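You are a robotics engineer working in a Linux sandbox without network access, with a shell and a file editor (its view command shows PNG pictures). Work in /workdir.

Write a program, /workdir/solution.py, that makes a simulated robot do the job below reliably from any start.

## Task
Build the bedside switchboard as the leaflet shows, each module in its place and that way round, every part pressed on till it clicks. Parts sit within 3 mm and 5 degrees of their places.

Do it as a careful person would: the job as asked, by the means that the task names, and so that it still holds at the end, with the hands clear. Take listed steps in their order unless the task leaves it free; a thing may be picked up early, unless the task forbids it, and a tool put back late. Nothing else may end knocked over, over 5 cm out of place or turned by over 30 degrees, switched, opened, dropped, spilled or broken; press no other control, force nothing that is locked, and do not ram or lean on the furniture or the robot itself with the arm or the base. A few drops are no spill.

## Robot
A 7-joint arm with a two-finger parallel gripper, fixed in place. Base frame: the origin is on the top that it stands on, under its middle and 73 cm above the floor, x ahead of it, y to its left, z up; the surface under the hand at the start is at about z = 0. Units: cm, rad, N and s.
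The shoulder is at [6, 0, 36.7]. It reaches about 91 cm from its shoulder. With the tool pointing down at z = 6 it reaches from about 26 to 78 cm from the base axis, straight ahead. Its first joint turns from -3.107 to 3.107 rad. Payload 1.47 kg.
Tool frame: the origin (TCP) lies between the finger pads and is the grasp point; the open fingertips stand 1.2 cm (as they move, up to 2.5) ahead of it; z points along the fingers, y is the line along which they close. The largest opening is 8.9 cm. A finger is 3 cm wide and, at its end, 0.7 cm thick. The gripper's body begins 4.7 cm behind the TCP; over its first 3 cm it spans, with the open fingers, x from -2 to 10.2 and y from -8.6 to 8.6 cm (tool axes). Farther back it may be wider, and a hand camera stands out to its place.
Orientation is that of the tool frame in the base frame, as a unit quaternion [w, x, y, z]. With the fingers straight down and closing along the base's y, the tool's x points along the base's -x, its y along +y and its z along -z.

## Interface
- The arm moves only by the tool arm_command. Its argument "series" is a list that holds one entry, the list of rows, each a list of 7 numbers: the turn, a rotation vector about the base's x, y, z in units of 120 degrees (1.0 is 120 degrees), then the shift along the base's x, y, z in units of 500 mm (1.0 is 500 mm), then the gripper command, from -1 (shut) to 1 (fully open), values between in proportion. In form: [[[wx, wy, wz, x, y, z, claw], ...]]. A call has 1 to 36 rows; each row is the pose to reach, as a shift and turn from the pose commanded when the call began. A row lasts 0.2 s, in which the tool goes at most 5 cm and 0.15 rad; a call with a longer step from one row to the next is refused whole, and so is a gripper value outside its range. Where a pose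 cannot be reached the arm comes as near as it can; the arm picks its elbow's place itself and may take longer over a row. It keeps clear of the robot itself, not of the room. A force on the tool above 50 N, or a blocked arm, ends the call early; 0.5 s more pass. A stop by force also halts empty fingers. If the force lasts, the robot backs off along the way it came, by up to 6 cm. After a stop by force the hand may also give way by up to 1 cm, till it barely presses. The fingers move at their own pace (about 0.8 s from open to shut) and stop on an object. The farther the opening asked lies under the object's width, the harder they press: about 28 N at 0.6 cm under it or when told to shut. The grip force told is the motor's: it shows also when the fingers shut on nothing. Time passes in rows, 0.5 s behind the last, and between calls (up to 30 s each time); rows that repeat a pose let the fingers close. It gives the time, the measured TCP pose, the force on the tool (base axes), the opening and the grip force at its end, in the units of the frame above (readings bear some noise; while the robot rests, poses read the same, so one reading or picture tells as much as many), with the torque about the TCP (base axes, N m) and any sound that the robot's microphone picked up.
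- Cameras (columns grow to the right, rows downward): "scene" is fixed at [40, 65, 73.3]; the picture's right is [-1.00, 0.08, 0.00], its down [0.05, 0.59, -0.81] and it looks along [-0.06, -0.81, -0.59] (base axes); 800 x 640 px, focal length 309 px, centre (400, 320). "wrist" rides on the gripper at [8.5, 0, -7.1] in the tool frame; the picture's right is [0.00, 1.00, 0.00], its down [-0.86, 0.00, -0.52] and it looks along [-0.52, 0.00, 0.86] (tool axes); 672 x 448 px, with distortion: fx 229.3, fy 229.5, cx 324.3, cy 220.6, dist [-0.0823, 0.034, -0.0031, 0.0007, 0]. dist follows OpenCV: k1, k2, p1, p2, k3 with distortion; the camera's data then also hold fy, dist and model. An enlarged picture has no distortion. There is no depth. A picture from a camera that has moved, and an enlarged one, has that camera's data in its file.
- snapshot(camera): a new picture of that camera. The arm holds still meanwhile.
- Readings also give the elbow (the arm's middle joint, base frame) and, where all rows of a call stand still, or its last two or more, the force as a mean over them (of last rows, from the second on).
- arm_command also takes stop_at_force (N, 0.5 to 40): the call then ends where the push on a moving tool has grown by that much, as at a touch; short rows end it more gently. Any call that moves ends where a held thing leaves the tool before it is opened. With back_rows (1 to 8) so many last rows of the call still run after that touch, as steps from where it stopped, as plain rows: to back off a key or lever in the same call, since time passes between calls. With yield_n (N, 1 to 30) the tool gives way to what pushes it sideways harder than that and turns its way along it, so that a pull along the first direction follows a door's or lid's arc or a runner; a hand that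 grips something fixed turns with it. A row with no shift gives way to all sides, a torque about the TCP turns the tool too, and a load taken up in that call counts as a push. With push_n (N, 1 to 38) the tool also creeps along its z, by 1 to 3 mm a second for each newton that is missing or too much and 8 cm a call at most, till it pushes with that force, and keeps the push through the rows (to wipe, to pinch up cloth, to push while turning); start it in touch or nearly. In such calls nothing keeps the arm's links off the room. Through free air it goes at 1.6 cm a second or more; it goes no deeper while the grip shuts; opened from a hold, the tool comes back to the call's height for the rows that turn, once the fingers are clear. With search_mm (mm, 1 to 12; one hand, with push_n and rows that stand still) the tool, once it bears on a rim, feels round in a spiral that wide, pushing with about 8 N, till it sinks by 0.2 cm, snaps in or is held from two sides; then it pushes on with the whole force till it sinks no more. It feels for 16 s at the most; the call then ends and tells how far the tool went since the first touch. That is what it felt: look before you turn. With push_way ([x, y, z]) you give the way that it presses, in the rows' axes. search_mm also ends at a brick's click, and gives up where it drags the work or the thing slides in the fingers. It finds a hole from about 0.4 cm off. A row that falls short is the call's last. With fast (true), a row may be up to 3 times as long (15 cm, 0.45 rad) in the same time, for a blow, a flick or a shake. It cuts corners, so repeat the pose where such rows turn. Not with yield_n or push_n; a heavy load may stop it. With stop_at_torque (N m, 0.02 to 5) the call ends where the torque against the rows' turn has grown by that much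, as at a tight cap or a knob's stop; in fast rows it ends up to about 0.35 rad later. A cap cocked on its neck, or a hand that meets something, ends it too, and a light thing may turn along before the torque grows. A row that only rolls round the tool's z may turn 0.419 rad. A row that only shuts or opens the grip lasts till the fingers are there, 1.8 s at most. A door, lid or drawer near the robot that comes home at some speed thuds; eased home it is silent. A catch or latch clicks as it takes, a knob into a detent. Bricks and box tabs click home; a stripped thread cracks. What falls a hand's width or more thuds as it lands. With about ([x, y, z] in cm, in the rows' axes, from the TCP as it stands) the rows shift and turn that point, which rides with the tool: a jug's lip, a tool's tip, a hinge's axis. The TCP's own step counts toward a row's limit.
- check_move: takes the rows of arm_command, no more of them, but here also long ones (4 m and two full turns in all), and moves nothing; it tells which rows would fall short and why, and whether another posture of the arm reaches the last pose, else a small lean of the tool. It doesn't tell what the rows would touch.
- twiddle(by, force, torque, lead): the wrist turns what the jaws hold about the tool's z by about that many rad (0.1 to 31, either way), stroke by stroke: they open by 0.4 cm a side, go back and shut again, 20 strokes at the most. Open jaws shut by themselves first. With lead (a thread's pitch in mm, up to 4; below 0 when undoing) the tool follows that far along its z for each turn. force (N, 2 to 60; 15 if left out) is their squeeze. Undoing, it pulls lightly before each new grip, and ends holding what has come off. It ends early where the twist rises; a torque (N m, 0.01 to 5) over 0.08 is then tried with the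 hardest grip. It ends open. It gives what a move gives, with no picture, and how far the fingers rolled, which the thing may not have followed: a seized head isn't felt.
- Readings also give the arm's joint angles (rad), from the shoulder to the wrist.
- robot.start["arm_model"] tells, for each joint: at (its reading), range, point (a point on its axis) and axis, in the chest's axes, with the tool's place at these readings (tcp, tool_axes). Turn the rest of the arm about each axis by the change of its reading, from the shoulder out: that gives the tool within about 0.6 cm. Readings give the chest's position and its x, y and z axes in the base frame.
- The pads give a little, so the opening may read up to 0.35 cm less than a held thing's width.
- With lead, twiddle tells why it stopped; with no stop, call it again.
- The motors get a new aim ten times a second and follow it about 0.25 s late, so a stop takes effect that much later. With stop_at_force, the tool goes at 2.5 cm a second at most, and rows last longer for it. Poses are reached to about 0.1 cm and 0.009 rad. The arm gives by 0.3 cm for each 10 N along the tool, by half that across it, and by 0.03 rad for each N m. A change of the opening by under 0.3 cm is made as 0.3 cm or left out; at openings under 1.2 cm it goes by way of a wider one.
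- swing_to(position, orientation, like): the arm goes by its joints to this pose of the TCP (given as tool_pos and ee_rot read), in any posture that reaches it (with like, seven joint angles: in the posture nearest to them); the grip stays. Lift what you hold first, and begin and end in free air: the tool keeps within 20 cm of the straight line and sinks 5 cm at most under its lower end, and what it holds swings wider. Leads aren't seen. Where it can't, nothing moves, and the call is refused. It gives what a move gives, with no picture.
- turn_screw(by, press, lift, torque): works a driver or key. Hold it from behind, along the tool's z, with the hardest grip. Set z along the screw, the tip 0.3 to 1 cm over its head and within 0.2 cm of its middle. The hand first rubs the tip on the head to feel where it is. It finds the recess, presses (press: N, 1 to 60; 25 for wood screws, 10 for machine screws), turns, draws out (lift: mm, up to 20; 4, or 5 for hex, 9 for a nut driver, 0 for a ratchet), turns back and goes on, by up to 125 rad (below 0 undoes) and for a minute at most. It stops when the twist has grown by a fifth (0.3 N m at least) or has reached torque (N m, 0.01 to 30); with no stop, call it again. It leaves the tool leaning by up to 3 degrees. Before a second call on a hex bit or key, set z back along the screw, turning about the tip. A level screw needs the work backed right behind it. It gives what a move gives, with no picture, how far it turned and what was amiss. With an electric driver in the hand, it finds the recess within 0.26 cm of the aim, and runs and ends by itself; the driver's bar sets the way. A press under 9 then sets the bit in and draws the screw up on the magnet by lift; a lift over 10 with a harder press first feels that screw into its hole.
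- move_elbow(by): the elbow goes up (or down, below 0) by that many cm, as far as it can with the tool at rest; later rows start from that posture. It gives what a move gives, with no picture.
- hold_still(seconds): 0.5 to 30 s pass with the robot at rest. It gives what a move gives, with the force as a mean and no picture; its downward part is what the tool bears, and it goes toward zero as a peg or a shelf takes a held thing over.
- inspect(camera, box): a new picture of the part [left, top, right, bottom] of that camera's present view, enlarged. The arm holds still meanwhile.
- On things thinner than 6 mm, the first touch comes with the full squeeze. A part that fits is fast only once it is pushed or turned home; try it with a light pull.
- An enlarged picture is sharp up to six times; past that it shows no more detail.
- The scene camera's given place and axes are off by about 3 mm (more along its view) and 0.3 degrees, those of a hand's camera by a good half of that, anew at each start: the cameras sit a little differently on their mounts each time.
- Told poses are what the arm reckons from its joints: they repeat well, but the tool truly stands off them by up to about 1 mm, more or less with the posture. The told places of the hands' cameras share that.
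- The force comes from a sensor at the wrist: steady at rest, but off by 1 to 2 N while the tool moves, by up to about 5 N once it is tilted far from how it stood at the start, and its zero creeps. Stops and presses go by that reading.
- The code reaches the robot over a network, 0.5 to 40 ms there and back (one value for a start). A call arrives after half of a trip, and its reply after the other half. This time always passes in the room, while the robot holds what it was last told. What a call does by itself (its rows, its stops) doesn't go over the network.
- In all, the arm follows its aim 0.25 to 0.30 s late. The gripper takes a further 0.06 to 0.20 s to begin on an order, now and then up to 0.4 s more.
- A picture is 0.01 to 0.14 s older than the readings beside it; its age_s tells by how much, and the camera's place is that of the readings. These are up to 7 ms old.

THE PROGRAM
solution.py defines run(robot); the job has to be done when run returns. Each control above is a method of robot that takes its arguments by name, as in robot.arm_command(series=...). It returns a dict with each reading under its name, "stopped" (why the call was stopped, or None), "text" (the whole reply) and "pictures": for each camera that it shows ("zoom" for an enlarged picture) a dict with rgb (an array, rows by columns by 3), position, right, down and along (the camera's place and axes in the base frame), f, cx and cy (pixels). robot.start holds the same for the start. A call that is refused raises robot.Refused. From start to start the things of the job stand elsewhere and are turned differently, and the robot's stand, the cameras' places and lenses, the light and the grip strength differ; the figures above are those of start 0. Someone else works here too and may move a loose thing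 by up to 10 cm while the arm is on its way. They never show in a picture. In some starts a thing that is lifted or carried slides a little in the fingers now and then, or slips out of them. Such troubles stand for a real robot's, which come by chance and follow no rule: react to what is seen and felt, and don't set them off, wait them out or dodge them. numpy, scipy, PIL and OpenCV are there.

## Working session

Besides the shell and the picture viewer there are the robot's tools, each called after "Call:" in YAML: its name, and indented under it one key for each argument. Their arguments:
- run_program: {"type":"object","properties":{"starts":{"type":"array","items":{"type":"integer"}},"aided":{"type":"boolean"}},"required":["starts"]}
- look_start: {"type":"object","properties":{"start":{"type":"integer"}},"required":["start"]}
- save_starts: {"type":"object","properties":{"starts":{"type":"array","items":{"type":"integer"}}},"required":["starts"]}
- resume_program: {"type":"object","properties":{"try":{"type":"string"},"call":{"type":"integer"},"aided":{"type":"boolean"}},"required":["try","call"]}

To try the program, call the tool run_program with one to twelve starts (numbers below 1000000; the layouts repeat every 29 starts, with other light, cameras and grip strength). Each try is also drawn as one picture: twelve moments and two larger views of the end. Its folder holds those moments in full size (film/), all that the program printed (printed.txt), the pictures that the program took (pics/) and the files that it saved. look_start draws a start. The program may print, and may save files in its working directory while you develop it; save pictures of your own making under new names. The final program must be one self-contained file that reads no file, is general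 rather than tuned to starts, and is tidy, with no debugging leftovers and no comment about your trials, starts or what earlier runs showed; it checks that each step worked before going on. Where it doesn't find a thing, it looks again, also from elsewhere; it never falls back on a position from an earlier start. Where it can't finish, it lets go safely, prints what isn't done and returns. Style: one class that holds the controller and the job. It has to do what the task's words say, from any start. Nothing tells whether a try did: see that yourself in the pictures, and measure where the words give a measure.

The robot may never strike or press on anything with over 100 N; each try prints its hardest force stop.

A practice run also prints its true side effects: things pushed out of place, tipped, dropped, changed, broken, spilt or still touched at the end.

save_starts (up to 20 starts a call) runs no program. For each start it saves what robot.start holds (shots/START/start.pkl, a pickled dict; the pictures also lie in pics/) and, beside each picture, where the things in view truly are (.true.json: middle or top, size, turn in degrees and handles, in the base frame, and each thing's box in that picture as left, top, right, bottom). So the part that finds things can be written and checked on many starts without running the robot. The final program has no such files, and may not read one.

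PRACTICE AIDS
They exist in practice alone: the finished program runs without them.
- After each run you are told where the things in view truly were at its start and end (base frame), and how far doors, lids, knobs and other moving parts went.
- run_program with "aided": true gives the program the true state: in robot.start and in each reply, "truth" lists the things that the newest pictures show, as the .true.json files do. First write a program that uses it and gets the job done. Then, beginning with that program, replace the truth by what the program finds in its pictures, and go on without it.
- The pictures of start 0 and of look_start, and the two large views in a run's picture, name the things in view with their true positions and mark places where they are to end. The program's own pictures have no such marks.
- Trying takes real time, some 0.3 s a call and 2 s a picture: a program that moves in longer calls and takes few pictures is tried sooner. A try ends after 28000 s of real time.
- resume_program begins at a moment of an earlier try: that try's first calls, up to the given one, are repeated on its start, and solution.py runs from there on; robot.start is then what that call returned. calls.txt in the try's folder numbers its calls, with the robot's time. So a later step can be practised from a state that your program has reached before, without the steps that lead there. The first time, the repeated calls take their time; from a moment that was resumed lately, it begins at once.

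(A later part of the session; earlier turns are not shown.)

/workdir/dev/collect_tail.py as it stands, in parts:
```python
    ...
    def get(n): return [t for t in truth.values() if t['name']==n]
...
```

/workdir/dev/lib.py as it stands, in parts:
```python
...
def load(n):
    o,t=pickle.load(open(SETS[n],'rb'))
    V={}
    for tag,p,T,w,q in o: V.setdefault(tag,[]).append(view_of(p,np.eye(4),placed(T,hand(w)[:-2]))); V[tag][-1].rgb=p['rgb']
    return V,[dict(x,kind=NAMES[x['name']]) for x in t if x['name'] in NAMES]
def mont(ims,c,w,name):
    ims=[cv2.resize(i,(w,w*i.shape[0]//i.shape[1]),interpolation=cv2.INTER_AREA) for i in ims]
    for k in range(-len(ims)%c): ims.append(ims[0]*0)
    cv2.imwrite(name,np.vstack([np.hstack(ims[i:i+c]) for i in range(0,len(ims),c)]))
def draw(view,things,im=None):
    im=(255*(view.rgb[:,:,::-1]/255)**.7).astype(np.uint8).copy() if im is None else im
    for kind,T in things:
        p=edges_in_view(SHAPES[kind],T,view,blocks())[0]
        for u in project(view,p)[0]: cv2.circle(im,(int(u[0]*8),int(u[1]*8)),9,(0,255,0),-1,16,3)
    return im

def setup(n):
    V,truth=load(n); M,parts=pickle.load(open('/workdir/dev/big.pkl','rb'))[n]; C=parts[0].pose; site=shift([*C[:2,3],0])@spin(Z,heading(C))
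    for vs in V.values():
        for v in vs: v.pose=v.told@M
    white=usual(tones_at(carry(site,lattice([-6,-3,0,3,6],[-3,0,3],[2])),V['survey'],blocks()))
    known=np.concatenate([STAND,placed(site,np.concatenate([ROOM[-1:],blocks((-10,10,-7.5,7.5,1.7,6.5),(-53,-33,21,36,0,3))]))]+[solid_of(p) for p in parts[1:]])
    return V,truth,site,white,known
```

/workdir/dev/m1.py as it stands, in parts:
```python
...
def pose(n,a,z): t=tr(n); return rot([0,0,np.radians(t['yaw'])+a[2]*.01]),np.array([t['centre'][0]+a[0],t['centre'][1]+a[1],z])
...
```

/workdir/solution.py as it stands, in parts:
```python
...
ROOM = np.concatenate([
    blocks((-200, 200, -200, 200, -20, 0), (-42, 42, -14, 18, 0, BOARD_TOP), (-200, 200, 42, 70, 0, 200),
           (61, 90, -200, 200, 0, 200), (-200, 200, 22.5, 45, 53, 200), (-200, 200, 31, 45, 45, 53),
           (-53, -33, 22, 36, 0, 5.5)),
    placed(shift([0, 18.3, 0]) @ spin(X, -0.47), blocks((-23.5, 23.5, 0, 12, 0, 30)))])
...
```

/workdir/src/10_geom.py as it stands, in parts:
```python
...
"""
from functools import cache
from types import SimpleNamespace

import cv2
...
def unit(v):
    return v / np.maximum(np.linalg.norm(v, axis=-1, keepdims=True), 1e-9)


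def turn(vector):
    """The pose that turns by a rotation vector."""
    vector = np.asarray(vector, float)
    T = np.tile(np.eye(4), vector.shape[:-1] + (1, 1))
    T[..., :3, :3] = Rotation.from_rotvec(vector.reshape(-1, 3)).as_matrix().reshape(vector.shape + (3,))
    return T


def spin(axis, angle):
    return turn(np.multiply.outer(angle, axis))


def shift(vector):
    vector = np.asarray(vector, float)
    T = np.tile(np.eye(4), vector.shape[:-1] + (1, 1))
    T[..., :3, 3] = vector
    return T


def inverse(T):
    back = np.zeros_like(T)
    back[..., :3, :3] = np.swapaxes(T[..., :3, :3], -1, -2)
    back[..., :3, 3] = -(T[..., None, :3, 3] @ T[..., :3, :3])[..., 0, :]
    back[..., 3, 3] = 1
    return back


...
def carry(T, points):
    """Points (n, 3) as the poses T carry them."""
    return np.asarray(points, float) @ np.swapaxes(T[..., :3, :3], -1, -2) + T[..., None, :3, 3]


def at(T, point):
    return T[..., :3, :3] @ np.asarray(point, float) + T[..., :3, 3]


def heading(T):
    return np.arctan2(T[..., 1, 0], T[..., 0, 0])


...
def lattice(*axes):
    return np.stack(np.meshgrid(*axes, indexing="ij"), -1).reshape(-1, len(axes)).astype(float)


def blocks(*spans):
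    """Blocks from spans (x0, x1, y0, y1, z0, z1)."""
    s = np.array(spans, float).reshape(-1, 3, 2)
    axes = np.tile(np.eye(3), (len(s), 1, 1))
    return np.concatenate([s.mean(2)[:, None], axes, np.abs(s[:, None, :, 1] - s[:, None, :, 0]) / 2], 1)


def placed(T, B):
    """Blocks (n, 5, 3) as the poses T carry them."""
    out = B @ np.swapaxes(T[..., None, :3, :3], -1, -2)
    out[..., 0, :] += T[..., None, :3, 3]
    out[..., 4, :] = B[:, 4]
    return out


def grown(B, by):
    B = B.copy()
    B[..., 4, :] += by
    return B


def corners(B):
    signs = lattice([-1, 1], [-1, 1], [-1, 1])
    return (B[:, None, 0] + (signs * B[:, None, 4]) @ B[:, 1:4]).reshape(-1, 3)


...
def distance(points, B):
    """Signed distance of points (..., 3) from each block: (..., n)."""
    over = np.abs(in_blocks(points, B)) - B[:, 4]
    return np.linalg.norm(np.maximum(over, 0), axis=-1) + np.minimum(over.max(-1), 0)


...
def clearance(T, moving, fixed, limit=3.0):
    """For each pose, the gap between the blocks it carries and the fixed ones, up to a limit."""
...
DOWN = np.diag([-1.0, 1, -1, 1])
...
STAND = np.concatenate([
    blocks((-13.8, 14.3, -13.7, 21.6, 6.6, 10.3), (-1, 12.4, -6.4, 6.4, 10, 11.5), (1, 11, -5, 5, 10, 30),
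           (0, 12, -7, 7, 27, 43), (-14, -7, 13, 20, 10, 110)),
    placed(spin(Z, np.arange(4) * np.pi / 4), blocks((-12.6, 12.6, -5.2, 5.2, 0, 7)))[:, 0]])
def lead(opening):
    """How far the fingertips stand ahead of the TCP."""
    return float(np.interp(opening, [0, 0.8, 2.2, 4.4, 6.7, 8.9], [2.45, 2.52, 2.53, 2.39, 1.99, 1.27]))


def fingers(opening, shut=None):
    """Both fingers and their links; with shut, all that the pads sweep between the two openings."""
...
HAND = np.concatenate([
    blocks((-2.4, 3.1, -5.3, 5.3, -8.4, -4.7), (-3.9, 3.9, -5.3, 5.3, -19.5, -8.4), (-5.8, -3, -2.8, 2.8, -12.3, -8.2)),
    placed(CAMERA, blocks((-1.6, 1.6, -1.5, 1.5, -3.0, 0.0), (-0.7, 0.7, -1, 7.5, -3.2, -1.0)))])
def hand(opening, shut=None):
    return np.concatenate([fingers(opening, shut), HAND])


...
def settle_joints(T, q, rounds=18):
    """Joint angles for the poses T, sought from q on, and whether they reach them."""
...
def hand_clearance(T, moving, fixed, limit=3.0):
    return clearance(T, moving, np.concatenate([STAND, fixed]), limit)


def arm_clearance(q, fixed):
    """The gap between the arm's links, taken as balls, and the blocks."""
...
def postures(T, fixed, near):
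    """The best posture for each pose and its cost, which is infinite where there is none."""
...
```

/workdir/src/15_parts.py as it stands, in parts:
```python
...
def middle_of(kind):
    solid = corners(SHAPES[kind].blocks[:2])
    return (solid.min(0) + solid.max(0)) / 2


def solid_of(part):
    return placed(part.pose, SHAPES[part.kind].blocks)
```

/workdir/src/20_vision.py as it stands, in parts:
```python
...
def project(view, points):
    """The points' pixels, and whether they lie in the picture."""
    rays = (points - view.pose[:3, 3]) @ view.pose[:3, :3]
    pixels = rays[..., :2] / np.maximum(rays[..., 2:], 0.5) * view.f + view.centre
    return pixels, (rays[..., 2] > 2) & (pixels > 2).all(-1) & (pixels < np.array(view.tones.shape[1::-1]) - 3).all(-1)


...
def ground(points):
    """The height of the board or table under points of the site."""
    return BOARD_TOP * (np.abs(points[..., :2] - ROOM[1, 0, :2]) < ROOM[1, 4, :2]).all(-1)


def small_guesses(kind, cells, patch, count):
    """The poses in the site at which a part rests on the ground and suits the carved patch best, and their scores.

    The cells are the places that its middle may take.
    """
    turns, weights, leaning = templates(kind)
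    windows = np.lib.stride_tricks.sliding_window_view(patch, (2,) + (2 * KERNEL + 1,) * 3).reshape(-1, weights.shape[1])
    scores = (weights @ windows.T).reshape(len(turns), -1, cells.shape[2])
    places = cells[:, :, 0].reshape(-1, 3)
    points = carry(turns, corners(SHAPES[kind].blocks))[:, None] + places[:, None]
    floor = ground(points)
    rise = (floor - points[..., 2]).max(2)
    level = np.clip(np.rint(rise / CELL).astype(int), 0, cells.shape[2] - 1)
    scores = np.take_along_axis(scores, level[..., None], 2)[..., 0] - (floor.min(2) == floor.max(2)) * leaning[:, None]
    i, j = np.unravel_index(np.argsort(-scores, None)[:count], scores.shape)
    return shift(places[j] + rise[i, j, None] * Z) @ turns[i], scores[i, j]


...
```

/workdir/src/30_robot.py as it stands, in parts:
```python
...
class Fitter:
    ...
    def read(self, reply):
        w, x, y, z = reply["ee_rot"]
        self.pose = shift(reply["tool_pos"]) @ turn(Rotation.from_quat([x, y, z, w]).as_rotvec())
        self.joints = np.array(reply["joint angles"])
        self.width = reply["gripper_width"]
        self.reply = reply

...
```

View /tmp/a.jpg

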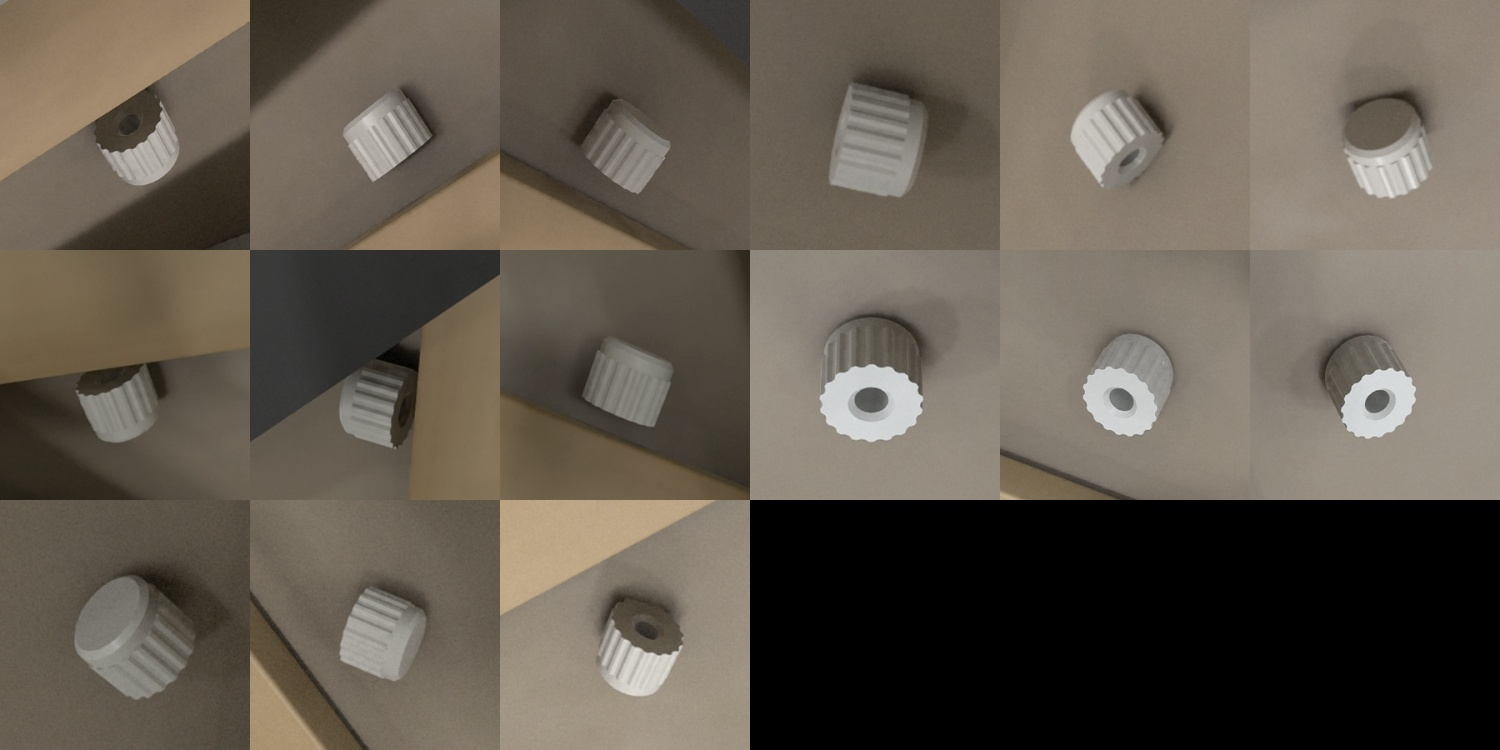

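```bash
cd /workdir; cat > src/25_plan.py <<'E'


# ---------------------------------------------------------------------------------- planning

BACK, LIFT = 5.0, 4.5


def closing(axis):
    """The turn of a tool that points down a part's z, or along its x, and closes along the given axis of it."""
    return [DOWN @ spin(Z, np.pi / 2), DOWN, spin(X, np.pi / 2)][axis]


def likenesses(part):
    """The poses that a part can't be told from."""
    count = {"knob": 24, "socket": 1, "grid": 1}.get(part.kind, 2)
    return part.pose @ spin(Z, np.arange(count) * 2 * np.pi / count)


@cache
def loose_grips(kind):
    """Ways to hold a small part from any side: for each closing axis the width, and tool poses and costs by direction."""
    solid = SHAPES[kind].blocks
    if kind == "knob":
        slabs = {1: blocks((-0.3, 0.3, -0.94, 0.94, 0, 1.5))[0], 2: blocks((-0.6, 0.6, -0.6, 0.6, 0, 1.5))[0]}
    else:
        slabs = {0: solid[1], 1: solid[1]}
        if kind not in ("dimmer", "fan"):
            slabs[2] = blocks((-0.8, 0.8, -1.6, 1.6, 0, corners(solid)[:, 2].max()))[0]
    grips = []
    for axis, slab in slabs.items():
        width, half = 2 * slab[4, axis], np.delete(slab[4], axis)
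        across, depth = lattice(np.arange(-7, 8) * 0.25, np.arange(-3, 12) * 0.2).T
        G = shift(slab[0]) @ closing(axis) @ spin(Y, np.arange(48) * np.pi / 24)[:, None] \
            @ shift(np.column_stack([across, 0 * depth, depth - lead(width)]))
        face = carry(inverse(G), slab[0] + np.insert(lattice(*[np.linspace(-0.9, 0.9, 10)] * 2) * half, axis, 0, 1))
        covered = ((np.abs(face[..., 0]) < 1.4) & (face[..., 2] < lead(width) - 0.1)).mean(2)
        firm = covered / min(0.85, 0.5 / half.prod())
        cost = 3 * np.maximum(1 - firm, 0) ** 2 + 0.1 * np.abs(across) + 0.03 * depth + (0.2, 0, 0.5)[axis]
        cost[firm < 0.35] = np.inf
        grips.append((width, np.concatenate([G, G @ spin(Z, np.pi)]), np.concatenate([cost, cost])))
    return grips


def setting_grips(kind):
    """The width held and the tool poses, in a part's frame, with which it is set in its place, and their costs."""
    if kind == "grid":
        width, tips = 4.84, [shift([0, y, 0.5]) @ closing(0) for y in (-3.2, 3.2)]
    elif kind == "cover":
        width, tips = 2.3, [shift([0, 0, 0.9]) @ closing(1)]
    elif kind == "knob":
        width, tips = 1.88, [shift([0, 0, 0.45]) @ closing(1)]
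    else:
        width, tips = 4.5, [shift([0 if kind == "socket" else 0.55, 0, 2.5]) @ closing(1)]
    leans = np.array([0, -0.15, 0.15, -0.3, 0.3] if kind in ("grid", "cover") else [0])
    G = (np.array(tips)[:, None] @ spin(Y, leans)).reshape(-1, 4, 4) @ shift(-lead(width) * Z)
    return width, np.concatenate([G, G @ spin(Z, np.pi)]), np.tile(8 * np.abs(leans), 2 * len(tips))


def access(T, width, play, fixed, near):
    """For tool poses at a part of this width: the postures a little way back along the fingers, and the costs.

    The cost is infinite where the hand can't get there, or can't lift the part.
    """
    q, cost = np.zeros((len(T), 7)), np.zeros(len(T))
    for back, shut in ((0, width), (2, None), (BACK, None)):
        some = np.isfinite(cost)
        gap = hand_clearance(T[some] @ shift(-back * Z), np.concatenate([fingers(width + play, shut), grown(HAND, 0.3)]), fixed, 1.2)
        cost[some] += np.where(gap > 0.12, 0.4 * (1.2 - gap) ** 2, np.inf)
    some = np.flatnonzero(np.isfinite(cost))
    there, price = postures(T[some], fixed, near)
    cost[some] += price
    some, there = some[np.isfinite(price)], there[np.isfinite(price)]
    if len(some):
        for away in (shift(0.5 * LIFT * Z) @ T[some], T[some] @ shift(-BACK * Z)):
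            q[some], reached = settle_joints(away, there, 8)
            cost[some[~reached | (np.abs(q[some] - there).max(1) > 0.7) | (arm_clearance(q[some], fixed) < 1.0)]] = np.inf
    return q, cost


def plan_setting(part, place, fixed, near):
    """How to take a part as it stands and set it in its place, or None."""
    if part.pose[2, 2] < (0.93 if part.kind in ("grid", "cover") else 0.99):
        return None
    width, G, price = setting_grips(part.kind)
    there, far_cost = postures(place @ G, fixed, near)
    poses = likenesses(part)
    for play in (1.4, 0.7):
        q, cost = access((poses[:, None] @ G).reshape(-1, 4, 4), width, play, fixed, near)
        cost += np.tile(price + far_cost, len(poses)) + 0.2 * np.abs(q - np.tile(there, (len(poses), 1))).max(1)
        if np.isfinite(cost.min()):
            i, j = divmod(cost.argmin(), len(G))
            return SimpleNamespace(pose=poses[i], grip=G[j], width=width, play=play, start=q[cost.argmin()], end=there[j])
    return None


def free_spots(site, fixed, origin, count=10):
    """Places with room round them and in easy reach, at which to put a part down, and their costs."""
    cells = lattice(np.arange(-50, 51, 2), np.arange(-30, 15, 2), [0])
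    around = ground(cells[:, None] + lattice([-4, 4], [-4, 4], [0]))
    cells[:, 2] = around.max(1)
    points = carry(site, cells)
    things = np.concatenate([STAND, fixed[fixed[:, 4, 0] < 40], placed(site, ROOM[2:])])
    room = distance(points + 1.5 * Z, things).min(1)
    cost = 0.25 * np.maximum(11 - room, 0) + 0.08 * np.maximum(np.abs(np.linalg.norm(points, axis=1) - 47) - 6, 0) \
        + 0.006 * np.linalg.norm(points - origin, axis=1) + 0.3 * (cells[:, 2] == 0)
    cost[(around.min(1) < around.max(1)) | (room < 4.5)] = np.inf
    spots, costs = [], []
    for _ in range(count):
        best = cost.argmin()
        spots.append(points[best])
        costs.append(cost[best])
        cost[np.linalg.norm(points - points[best], axis=1) < 5] = np.inf
    return np.array(spots), np.array(costs)


def rests(kind):
    """The turns in which a small part may be let go, with their costs: upright is best, upside down worst."""
    turns = [(0, 0), (np.pi / 2, 4), (-np.pi / 2, 4), (np.pi, 8)]
    if kind == "knob":
        turns += [(s * lean, 3 * lean) for s in (-1, 1) for lean in (0.2, 0.4, 0.6)]
        turns += [(s * (np.pi / 2 + lean), 4 + 3 * lean) for s in (-1, 1) for lean in (0.2, 0.4)]
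    return [(shift(-corners(placed(spin(Y, angle), SHAPES[kind].blocks))[:, 2].min() * Z) @ spin(Y, angle)
             @ shift(np.zeros(3)), cost) for angle, cost in turns]


def headroom(T, width):
    """The height of the hand's lowest corner at the poses T."""
    points = corners(np.concatenate([fingers(width + 1.4, width), grown(HAND, 0.3)])).astype(np.float32)
    return (T[..., 2, :3].astype(np.float32) @ points.T).min(-1) + T[..., 2, 3]


def plan_putting(options, width, spots, fixed, near):
    """The best way to put a part down, of options (cost, rest, grip): its cost, the option, the part's pose, the posture."""
    points, prices = spots
    stands = (shift(points)[:, None] @ spin(Z, np.arange(12) * np.pi / 6)).reshape(-1, 4, 4)
    best = np.inf, None, None, None
    for option in options:
        price, rest, grip = option[:3]
        if price + prices.min() + 0.5 < best[0]:
            q, cost = access(stands @ rest @ grip, width, 1.4, fixed, near)
            cost += price + np.repeat(prices, 12)
            if cost.min() < best[0]:
                best = cost.min(), option, stands[cost.argmin()] @ rest, q[cost.argmin()]
    return best


def plan_turning(part, site, fixed, near):
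    """How to take a small part and put it down upright, or else nearer to that, or None."""
    solid, best = SHAPES[part.kind].blocks, (np.inf, None)
    poses = likenesses(part)[:12 if part.kind == "knob" else 1]
    floor = corners(solid_of(part))[:, 2].min()
    spots = free_spots(site, fixed, part.pose[:3, 3], 6)
    for play, (width, G, price) in product((1.4, 0.7), loose_grips(part.kind)):
        if best[0] < (2.5 if play > 1 else 4.5):
            continue
        high = np.array([headroom(pose @ G, width) - floor for pose in poses])
        picks = []
        for rest, rest_price in rests(part.kind):
            if rest_price < best[0]:
                low = np.minimum(high, headroom(rest @ G, width))
                cost = np.where(low > 0.16, price + 2 * np.maximum(0.35 - low, 0), np.inf)
                for i, j in zip(*np.nonzero(np.isfinite(cost.min(2)))):
                    some = np.argsort(cost[i, j])[:(1 if play > 1 else 30):6]
                    picks += [(rest_price + cost[i, j, k], rest, G[j, k], poses[i]) for k in some]
        picks = sorted(picks, key=lambda pick: pick[0])[:1500]
        if not picks:
            continue
        q, cost = access(np.array([pose @ grip for _, _, grip, pose in picks]), width, play, fixed, near)
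        if part.kind != "knob":
            cost[clearance(np.array([pick[2] for pick in picks]), hand(width + 0.1), solid, 0.1) < 0] = np.inf
        cost += [pick[0] + 1.4 - play for pick in picks]
        order = [k for k in np.argsort(cost) if cost[k] < best[0]]
        for batch in (order[:5], order[5::len(order) // 12 + 1]):
            options = [(cost[k], *picks[k][1:], q[k]) for k in batch if cost[k] + 2 < best[0]]
            total, option, goal, end = plan_putting(options, width, spots, fixed, q[order[0]] if order else near)
            if total < best[0]:
                best = total, SimpleNamespace(pose=option[3], grip=option[2], width=width, play=play, start=option[4], goal=goal, end=end, cost=total)
    return best[1]
E
python3 - <<'E'
s=open('/workdir/src/10_geom.py').read()
s=s.replace("from functools import cache\n","from functools import cache\nfrom itertools import product\n")
open('/workdir/src/10_geom.py','w').write(s)
s=open('/workdir/src/20_vision.py').read()
s=s.replace('''def small_guesses(''','''def rested(kind, T, site):
    """The pose T made to lie flat on the ground, if it nearly does."""
    middle = middle_of(kind)
    if kind == "knob":
        T = T @ spin(Z, np.arctan2(T[2, 1], T[2, 0]))
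    ups = unit(np.array([Z, -Z] + [side + tip * Z for side, tip in ((X, 0.045), (-X, 0.045), (Y, 0.11), (-Y, 0.11))]))
    ups = np.array([Z, -Z, X]) if kind == "knob" else ups
    up = T[:3, :3] @ ups[(ups @ T[2, :3]).argmax()]
    flat = shift(at(T, middle)) @ turn(np.cross(up, Z)) @ shift(-at(T, middle)) @ T
    points = carry(inverse(site), corners(placed(flat, SHAPES[kind].blocks)))
    floor = ground(points)
    rise = (floor - points[:, 2]).max()
    leeway = 0.08 if floor.min() < floor.max() and kind != "knob" else 0.25
    return shift(rise * Z) @ flat if up[2] > np.cos(leeway) and abs(rise) < 0.3 else T


def small_guesses(''')
open('/workdir/src/20_vision.py','w').write(s)
E
cat > dev/t_plan.py <<'E'
from lib import *
R=pickle.load(open('world.pkl','rb'))
for n in [int(a) for a in sys.argv[1:]] or sorted(R):
    site,parts,F=R[n]; case,grid,cover=parts; near=np.array([0,0,0,2,0,1,0.]); o=[]; t0=time.time()
    for f in F: f.pose=rested(f.kind,f.pose,site)
    allp=parts+F
    G=site@shift([0,0,5.9])
    steps=[('grid',G)]+[(k,G@shift([x,y,-.8])) for k,(x,y,h) in zip(ORDER,SLOTS)]+[('cover',G@shift([0,0,.8]))]+[('knob',G@shift([x,y,2.6])) for x,y,h in SLOTS[4:6]]
    done=[]
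    for k,place in steps:
        p=[p for p in allp if p.kind==k and not any(p is d for d in done)][0]
        fixed=np.concatenate([placed(site,ROOM)]+[solid_of(g) for g in allp if g is not p]); s=k[:3]+'%.0f'%np.degrees(np.arccos(min(1,p.pose[2,2])))
        for it in range(4):
            pl=plan_setting(p,place,fixed,near)
            if pl: s+=' S'+('' if pl.play>1 else '-tight'); break
            pl=None if k in('grid','cover') else plan_turning(p,site,fixed,near)
            if not pl: s+=' !!FAIL r%.0f %s'%(np.linalg.norm(p.pose[:2,3]),at(inverse(site),p.pose[:3,3])); break
            tl=lambda T:np.degrees(np.arccos(-T[2,2]))
            s+=' [w%.1f %.0f/%.0f>%.0f c%.1f%s]'%(pl.width,tl(pl.pose@pl.grip),tl(pl.goal@pl.grip),np.degrees(np.arccos(min(1,pl.goal[2,2]))),pl.cost,'' if pl.play>1 else ' tight')
            p.pose=pl.goal
            if k=='knob':
                a=np.arctan2(-p.pose[2,0],p.pose[2,2]); P=p.pose@spin(Y,np.round(a/np.pi*2)*np.pi/2-a); 
                c=at(inverse(site),at(P,middle_of(k))); P[2,3]+=ground(c)+.8-c[2]; p.pose=rested(k,P,site)
        else: s+=' !!LOOP'
        o.append(s); p.pose=place; done.append(p)
    print(n,'%.0fs'%(time.time()-t0),' | '.join(o))
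E
cd dev; timeout 500 python3 t_plan.py 3 7
```

```text
3 4s gri0 S | ind82 [w4.5 39/60>0 c3.4] S | swi87 [w3.5 8/8>90 c5.5] [w4.5 30/60>0 c2.3] S | swi87 [w4.5 20/68>0 c4.7] S | swi87 [w4.5 12/75>0 c4.1] S | dim0 S | fan87 [w4.5 48/45>90 c6.1] [w4.5 15/75>0 c5.0] S | soc0 S | red87 [w4.5 35/52>0 c3.8] S | swi0 S | cha87 [w4.5 20/68>0 c2.0] S | bla87 [w4.5 20/68>0 c4.0] S | cov0 S | kno90 !!FAIL r18 [  7.19 -15.08   0.9 ] | kno0 S
7 4s gri0 S | ind87 [w4.5 42/45>0 c3.0] S | swi96 [w4.5 53/45>0 c2.7] S | swi87 [w4.5 20/68>0 c2.7] S | swi100 [w3.5 12/15>90 c6.4] [w4.5 30/60>0 c2.6] S | dim87 [w4.5 5/8>90 c7.0 tight] [w4.5 45/45>0 c2.4] S | fan87 [w4.5 12/75>0 c5.4] S | soc0 S | red87 [w4.5 27/60>0 c2.7] S | swi87 [w4.5 12/75>0 c4.0] S | cha95 [w3.3 40/60>90 c9.9 tight] [w4.5 23/68>0 c2.4] S | bla87 [w4.5 12/75>0 c2.9] S | cov0 S | kno0 S | kno0 S
```

```bash
cd /workdir; python3 - <<'E'
s=open('/workdir/src/25_plan.py').read()
s=s.replace("q, cost = np.zeros((len(T), 7)), np.zeros(len(T))","q, cost = np.zeros((len(T), 7)), np.where(T[:, 2, 2] < -0.3, 4 * np.maximum(T[:, 2, 2] + 0.6, 0), np.inf)")
s=s.replace("""@ spin(Y, angle)
             @ shift(np.zeros(3)), cost) for angle, cost in turns]""","""@ spin(Y, angle), cost)
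            for angle, cost in turns]""")
open('/workdir/src/25_plan.py','w').write(s)
E
cd dev; timeout 500 python3 t_plan.py | sed 's/ | [a-z]*0 S//g; s/w4.5 //g'
```

```text
0 5s gri0 S | ind87 [3/0>90 c5.7] [37/53>0 c2.5] S | swi91 [w3.5 31/52>90 c7.3] [37/52>0 c3.9] S | swi87 [35/52>0 c3.4] S | swi87 [w3.5 3/0>90 c5.8] [45/45>0 c2.5] S | dim87 [35/53>0 c2.5] S | fan87 [3/0>90 c6.7 tight] [37/53>0 c2.4] S | red100 [24/0>90 c5.9] [37/53>0 c2.7] S | swi87 [3/0>90 c5.8] [37/53>0 c2.7] S | cha87 [35/52>0 c3.3] S
3 5s gri0 S | ind82 [47/45>0 c3.5] S | swi87 [w3.5 8/8>90 c5.5] [45/45>0 c2.3] S | swi87 [42/45>0 c4.8] S | swi87 [20/68>0 c5.7 tight] S | fan87 [48/45>90 c6.1] [37/52>0 c5.3] S | red87 [35/52>0 c3.8] S | cha87 [20/68>0 c2.9] S | bla87 [35/52>0 c4.3] S | kno90 !!FAIL r18 [  7.19 -15.08   0.9 ]
4 5s gri0 S | ind85 [w3.5 21/45>90 c6.5] [45/45>0 c3.3] S | swi87 [35/53>0 c2.2] S | swi87 [3/0>90 c6.4] [37/53>0 c2.2] S | swi180 [7/8>180 c10.3] [w2.2 0/0>180 c10.2] [w2.2 0/0>180 c10.2] [w2.2 0/0>180 c10.2] !!LOOP | dim87 [27/60>0 c3.7 tight] S | fan87 [35/52>0 c2.5] S | red87 [35/52>0 c3.8 tight] S | cha87 [3/0>90 c5.5] [45/45>0 c2.6] S | bla87 [35/53>0 c2.2] S
5 7s gri0 S | ind87 [18/15>90 c6.8] [45/45>0 c3.0] S | swi87 [w3.5 3/0>90 c5.7] [37/53>0 c2.9] S | swi87 [42/45>0 c2.8] S | swi87 [27/60>0 c3.6] S | dim87 [20/68>0 c4.3 tight] S | fan87 [42/45>0 c2.6] S | red87 [42/45>0 c4.1] S | cha87 [3/0>90 c5.7] [45/45>0 c3.2] S | bla87 [3/0>90 c6.0] [52/38>0 c2.4] S | kno0 [w1.9 8/19>11 c3.0] S | kno90 [w1.9 8/48>34 c4.9] S
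7 4s gri0 S | ind87 [42/45>0 c3.0] S | swi96 [53/45>0 c2.7] S | swi87 [42/45>0 c3.1] S | swi100 [w3.5 12/15>90 c6.4] [30/60>0 c3.0] S | dim87 [5/8>90 c7.0 tight] [45/45>0 c2.4] S | fan87 [35/52>0 c5.7 tight] S | red87 [35/52>0 c2.7] S | swi87 [3/0>90 c5.8] [45/45>0 c2.3] S | cha95 [w3.3 40/60>90 c10.3 tight] [45/45>0 c2.9] S | bla87 [20/68>0 c4.3 tight] S
8 3s gri0 S | ind87 [42/45>0 c3.8] S | swi87 [35/37>90 c8.1 tight] [45/45>0 c2.7] S | swi87 [w3.5 23/22>90 c5.9] [45/45>0 c2.7] S | swi138 [10/38>90 c8.8 tight] [45/45>0 c2.6] S | dim87 [27/60>0 c4.3] S | fan87 [10/8>90 c6.6] [45/45>0 c3.4] S | red87 [20/68>0 c4.0] S
9 5s gri0 S | ind102 [27/0>90 c6.1] [0/0>90 c5.5] [37/53>0 c2.7] S | swi72 [33/45>0 c2.0] S | swi87 [5/8>90 c5.5] [22/68>0 c3.9] S | swi87 [w3.5 8/8>90 c6.0] [45/45>0 c3.4] S | dim87 [25/23>90 c7.9 tight] [45/45>0 c2.8] S | red180 [15/15>180 c10.7] [w2.2 8/8>180 c9.3] [w2.2 8/8>180 c9.3] [w2.2 8/8>180 c9.3] !!LOOP | kno90 !!FAIL r18 [-19.05 -16.08   0.9 ]
10 5s gri0 S | ind87 [w3.5 15/15>90 c6.5] [37/53>0 c2.5] S | swi87 [w3.5 15/15>90 c6.7] [45/45>0 c4.4] S | swi87 [3/0>90 c5.4] [37/52>0 c2.4] S | swi87 [35/53>0 c2.7] S | dim87 [20/68>0 c5.6 tight] S | fan87 [27/60>0 c2.9] S | red127 [8/45>90 c6.0] [45/45>0 c3.5] S | swi87 [35/52>0 c3.0] S | cha113 [46/68>90 c9.9 tight] [45/45>0 c3.4] S | bla87 [20/68>0 c5.6 tight] S
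12 10s gri0 S | ind87 [3/0>90 c5.7] [38/52>0 c2.5] S | swi87 [w3.5 15/15>90 c6.2] [45/45>0 c3.4] S | swi102 [23/15>90 c6.7] [45/45>0 c4.8] S | swi87 [20/68>0 c5.5 tight] S | dim87 [48/45>90 c6.4] [45/45>0 c4.6] S | fan87 [20/68>0 c4.7 tight] S | red111 [27/0>90 c5.9] [37/53>0 c2.7] S | cha0 [53/52>0 c3.2] S | bla87 [10/8>90 c5.8] [37/52>0 c3.5] S | kno0 [w1.9 0/11>11 c2.7] S | kno180 [w1.9 15/64>101 c9.4] [w1.9 0/0>90 c5.8] [w1.9 8/48>34 c4.0] S
13 4s gri0 S | ind87 [w3.5 8/8>90 c5.6] [45/45>0 c2.8] S | swi87 [w3.5 30/30>90 c6.8 tight] [45/45>0 c3.5] S | swi69 !!FAIL r71 [31.21 21.21  1.34] | swi87 [42/45>0 c3.6] S | dim87 [20/68>0 c3.6] S | fan87 [20/68>0 c4.4 tight] S | red67 [w3.5 23/22>90 c6.7] [45/45>0 c3.6] S | bla87 [33/30>90 c7.4 tight] [45/45>0 c3.1] S | kno5 [w1.9 12/15>0 c5.5 tight] S
16 8s gri0 S | ind87 [3/0>90 c5.8] [30/60>0 c3.0] S | swi87 [w3.5 8/8>90 c6.5] [37/52>0 c3.5] S | swi87 [3/0>90 c5.7] [30/60>0 c3.0] S | swi105 [w3.5 18/30>90 c7.4] [37/53>0 c4.6 tight] S | dim87 [10/8>90 c6.5] [0/0>90 c5.5] [0/0>90 c5.5] [0/0>90 c5.5] !!LOOP | fan87 [3/0>90 c5.9] [30/60>0 c2.9] S | red87 [35/52>0 c2.7] S | cha83 [51/38>0 c3.5] S | kno180 [w1.9 8/60>113 c8.9] [w1.9 8/48>34 c4.4] S | kno90 [w1.9 45/11>34 c4.6] S
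19 4s gri0 S | ind87 [3/0>90 c5.2] [37/52>0 c2.2] S | swi87 [w3.5 30/30>90 c6.2] [45/45>0 c3.4] S | swi87 [35/52>0 c2.0] S | swi87 [12/15>90 c7.1] [38/52>0 c2.2] S | dim87 [20/68>0 c6.0 tight] S | fan87 [10/8>90 c6.0] [45/45>0 c2.2] S | red136 [1/45>90 c6.4] [37/53>0 c2.2] S | cha90 [w3.3 0/30>90 c6.5] [37/53>0 c2.2] S | bla87 [35/52>0 c2.2] S | kno0 [w1.9 45/45>0 c2.2] S
```

```bash
cd /workdir/dev; cat > t_k.py <<'E'
from lib import *
R=pickle.load(open('world.pkl','rb'))
for n,ki in ((3,'knob'),(9,'knob'),(13,'switch')):
    site,parts,F=R[n]; near=np.array([0,0,0,2,0,1,0.])
    for f in F: f.pose=rested(f.kind,f.pose,site)
    p=[f for f in F if f.kind==ki and (abs(f.pose[2,2])<.3 if ki=='knob' else abs(f.pose[2,2]-.36)<.1)][0]
    c=at(p.pose,middle_of(ki)); print(n,c,'axis',p.pose[:3,2],p.pose[:3,1],'site',site[:2,3],heading(site),at(inverse(site),c))
    if ki!='knob': continue
    for name,top in (('start',6.5),('end',8.7)):
        fixed=np.concatenate([placed(site,ROOM),placed(site,blocks((-10.45,10.45,-7.95,7.95,0,top)))])
        yaw,a,b,u=lattice(np.arange(24)*np.pi/12,np.radians(np.arange(-60,61,7.5)),np.radians([-20,-10,0,10,20]),[-1,-.5,0,.5,1]).T
        O=spin(Z,yaw+np.arctan2(p.pose[1,2],p.pose[0,2]))@spin(X,b)@spin(Y,a)@DOWN
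        T=shift(c)@O@shift(np.column_stack([u,0*u,0*u+.55-lead(1.9)]))
        h=headroom(T,1.9); T=shift(np.maximum(.16-h,0)[:,None]*Z)@T; ok=h>-.25
        gap=hand_clearance(T,np.concatenate([fingers(3.0,1.9),grown(HAND,.3)]),fixed,1.2)
        q,cost=access(T,1.9,1.1,fixed,near); good=ok&np.isfinite(cost)
        print('  ',name,'clear',(ok&(gap>.12)).sum(),'good',good.sum(),sorted({(round(np.degrees(yaw[i])),round(np.degrees(a[i])),round(np.degrees(b[i]))) for i in np.flatnonzero(good)})[:40])
E
python3 t_k.py
```

```text
3 [17.22 -1.66  0.9 ] axis [-1.   -0.01  0.  ] [-0.01  1.   -0.  ] site [33.05  5.54] -1.5702202173230304 [  7.2  -15.83   0.9 ]
   start clear 8 good 4 [(165, 30, -10), (180, 30, -10), (180, 30, 10), (195, 30, 10)]
   end clear 0 good 0 []
9 [16.29  8.61  0.9 ] axis [ 0.68  0.73 -0.  ] [ 0.73 -0.68  0.  ] site [40.61  5.95] -0.7861789269109756 [-19.07 -15.33   0.9 ]
   start clear 1 good 1 [(345, 38, 10)]
   end clear 0 good 0 []
13 [ 52.95 -46.69   1.92] axis [-0.73 -0.59  0.35] [-0.53  0.81  0.26] site [ 32.95 -14.5 ] -1.5709336217251144 [32.18 20.01  1.92]
```

```bash
cd /workdir/dev; cat > t_k.py <<'E'
from lib import *
R=pickle.load(open('world.pkl','rb'))
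for n,ki in ((3,'knob'),(9,'knob')):
    site,parts,F=R[n]; near=np.array([0,0,0,2,0,1,0.])
    for f in F: f.pose=rested(f.kind,f.pose,site)
    p=[f for f in F if f.kind==ki and (abs(f.pose[2,2])<.3 if ki=='knob' else abs(f.pose[2,2]-.36)<.1)][0]
    c=at(p.pose,middle_of(ki)); print(n,c)
    for name,top in (('start',6.5),('end',8.4)):
        fixed=np.concatenate([placed(site,ROOM),placed(site,blocks((-10.45,10.45,-7.95,7.95,0,top)))])
        yaw,a,b,u,d=lattice(np.arange(24)*np.pi/12,np.radians(np.arange(-45,46,5)),np.radians([-20,-10,0,10,20]),np.arange(-1.6,1.7,.4),[0,.3,.6]).T
        O=spin(Z,yaw+np.arctan2(p.pose[1,2],p.pose[0,2]))@spin(X,b)@spin(Y,a)@DOWN
        T=shift(c)@O@shift(np.column_stack([u,0*u,d+.1-lead(1.9)]))
        ok=headroom(T,1.9)>.1
        L=carry(inverse(T),c+np.linspace(-.7,.7,8)[:,None]*p.pose[:3,2]); cov=((np.abs(L[...,0])<1.5)&(L[...,2]<lead(1.9)-.1)).mean(1); ok&=cov>.45
        T,yaw,a,b=T[ok],yaw[ok],a[ok],b[ok]
        M=np.concatenate([fingers(2.7,1.9),HAND])
        gap=np.concatenate([hand_clearance(T[i:i+2000],M,fixed,1.2) for i in range(0,len(T),2000)])
        g=np.flatnonzero(gap>0.05); q,cost=postures(T[g],fixed,near); g=g[np.isfinite(cost)]; best={}
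        for i in g:
            k=(round(np.degrees(yaw[i])),round(np.degrees(b[i]))); best[k]=max(best.get(k,(0,)),(round(float(gap[i]),2),round(np.degrees(a[i]))))
        print('  ',name,(gap>.05).sum(),len(g),best)
E
python3 t_k.py; rm -f /tmp/*.jpg; cat > v5.py <<'E'
from lib import *
ims=[]
for n,ids in ((3,(0,2,4,6)),(9,(0,2,4,6))):
    V,truth,site,white,known=setup(n)
    for i in ids:
        v=V['survey'][i]; im=draw(v,[]); C=corners(STAND[:1]); u=project(v,C)[0].astype(int)
        for a in range(8):
            for b in (1,2,4):
                if not a&b: cv2.line(im,tuple(u[a].tolist()),tuple(u[a|b].tolist()),(0,255,0),1)
        ims.append(im)
mont(ims,4,500,'/tmp/a.jpg')
E
python3 v5.py
```

```text
3 [17.22 -1.66  0.9 ]
   start 60 60 {(0, -10): (0.32, -10), (0, 0): (0.68, -10), (0, 10): (0.32, -10), (15, -10): (0.16, -15), (15, 0): (0.29, -15), (15, 10): (0.06, -15), (165, 0): (0.39, 30), (180, 0): (0.45, 30), (195, 0): (0.39, 30), (330, 0): (0.09, -30), (345, -10): (0.11, -15), (345, 0): (0.38, -15), (345, 10): (0.16, -15)}
   end 6 6 {(0, 0): (0.4, -5)}
9 [16.29  8.61  0.9 ]
   start 0 0 {}
   end 0 0 {}
```

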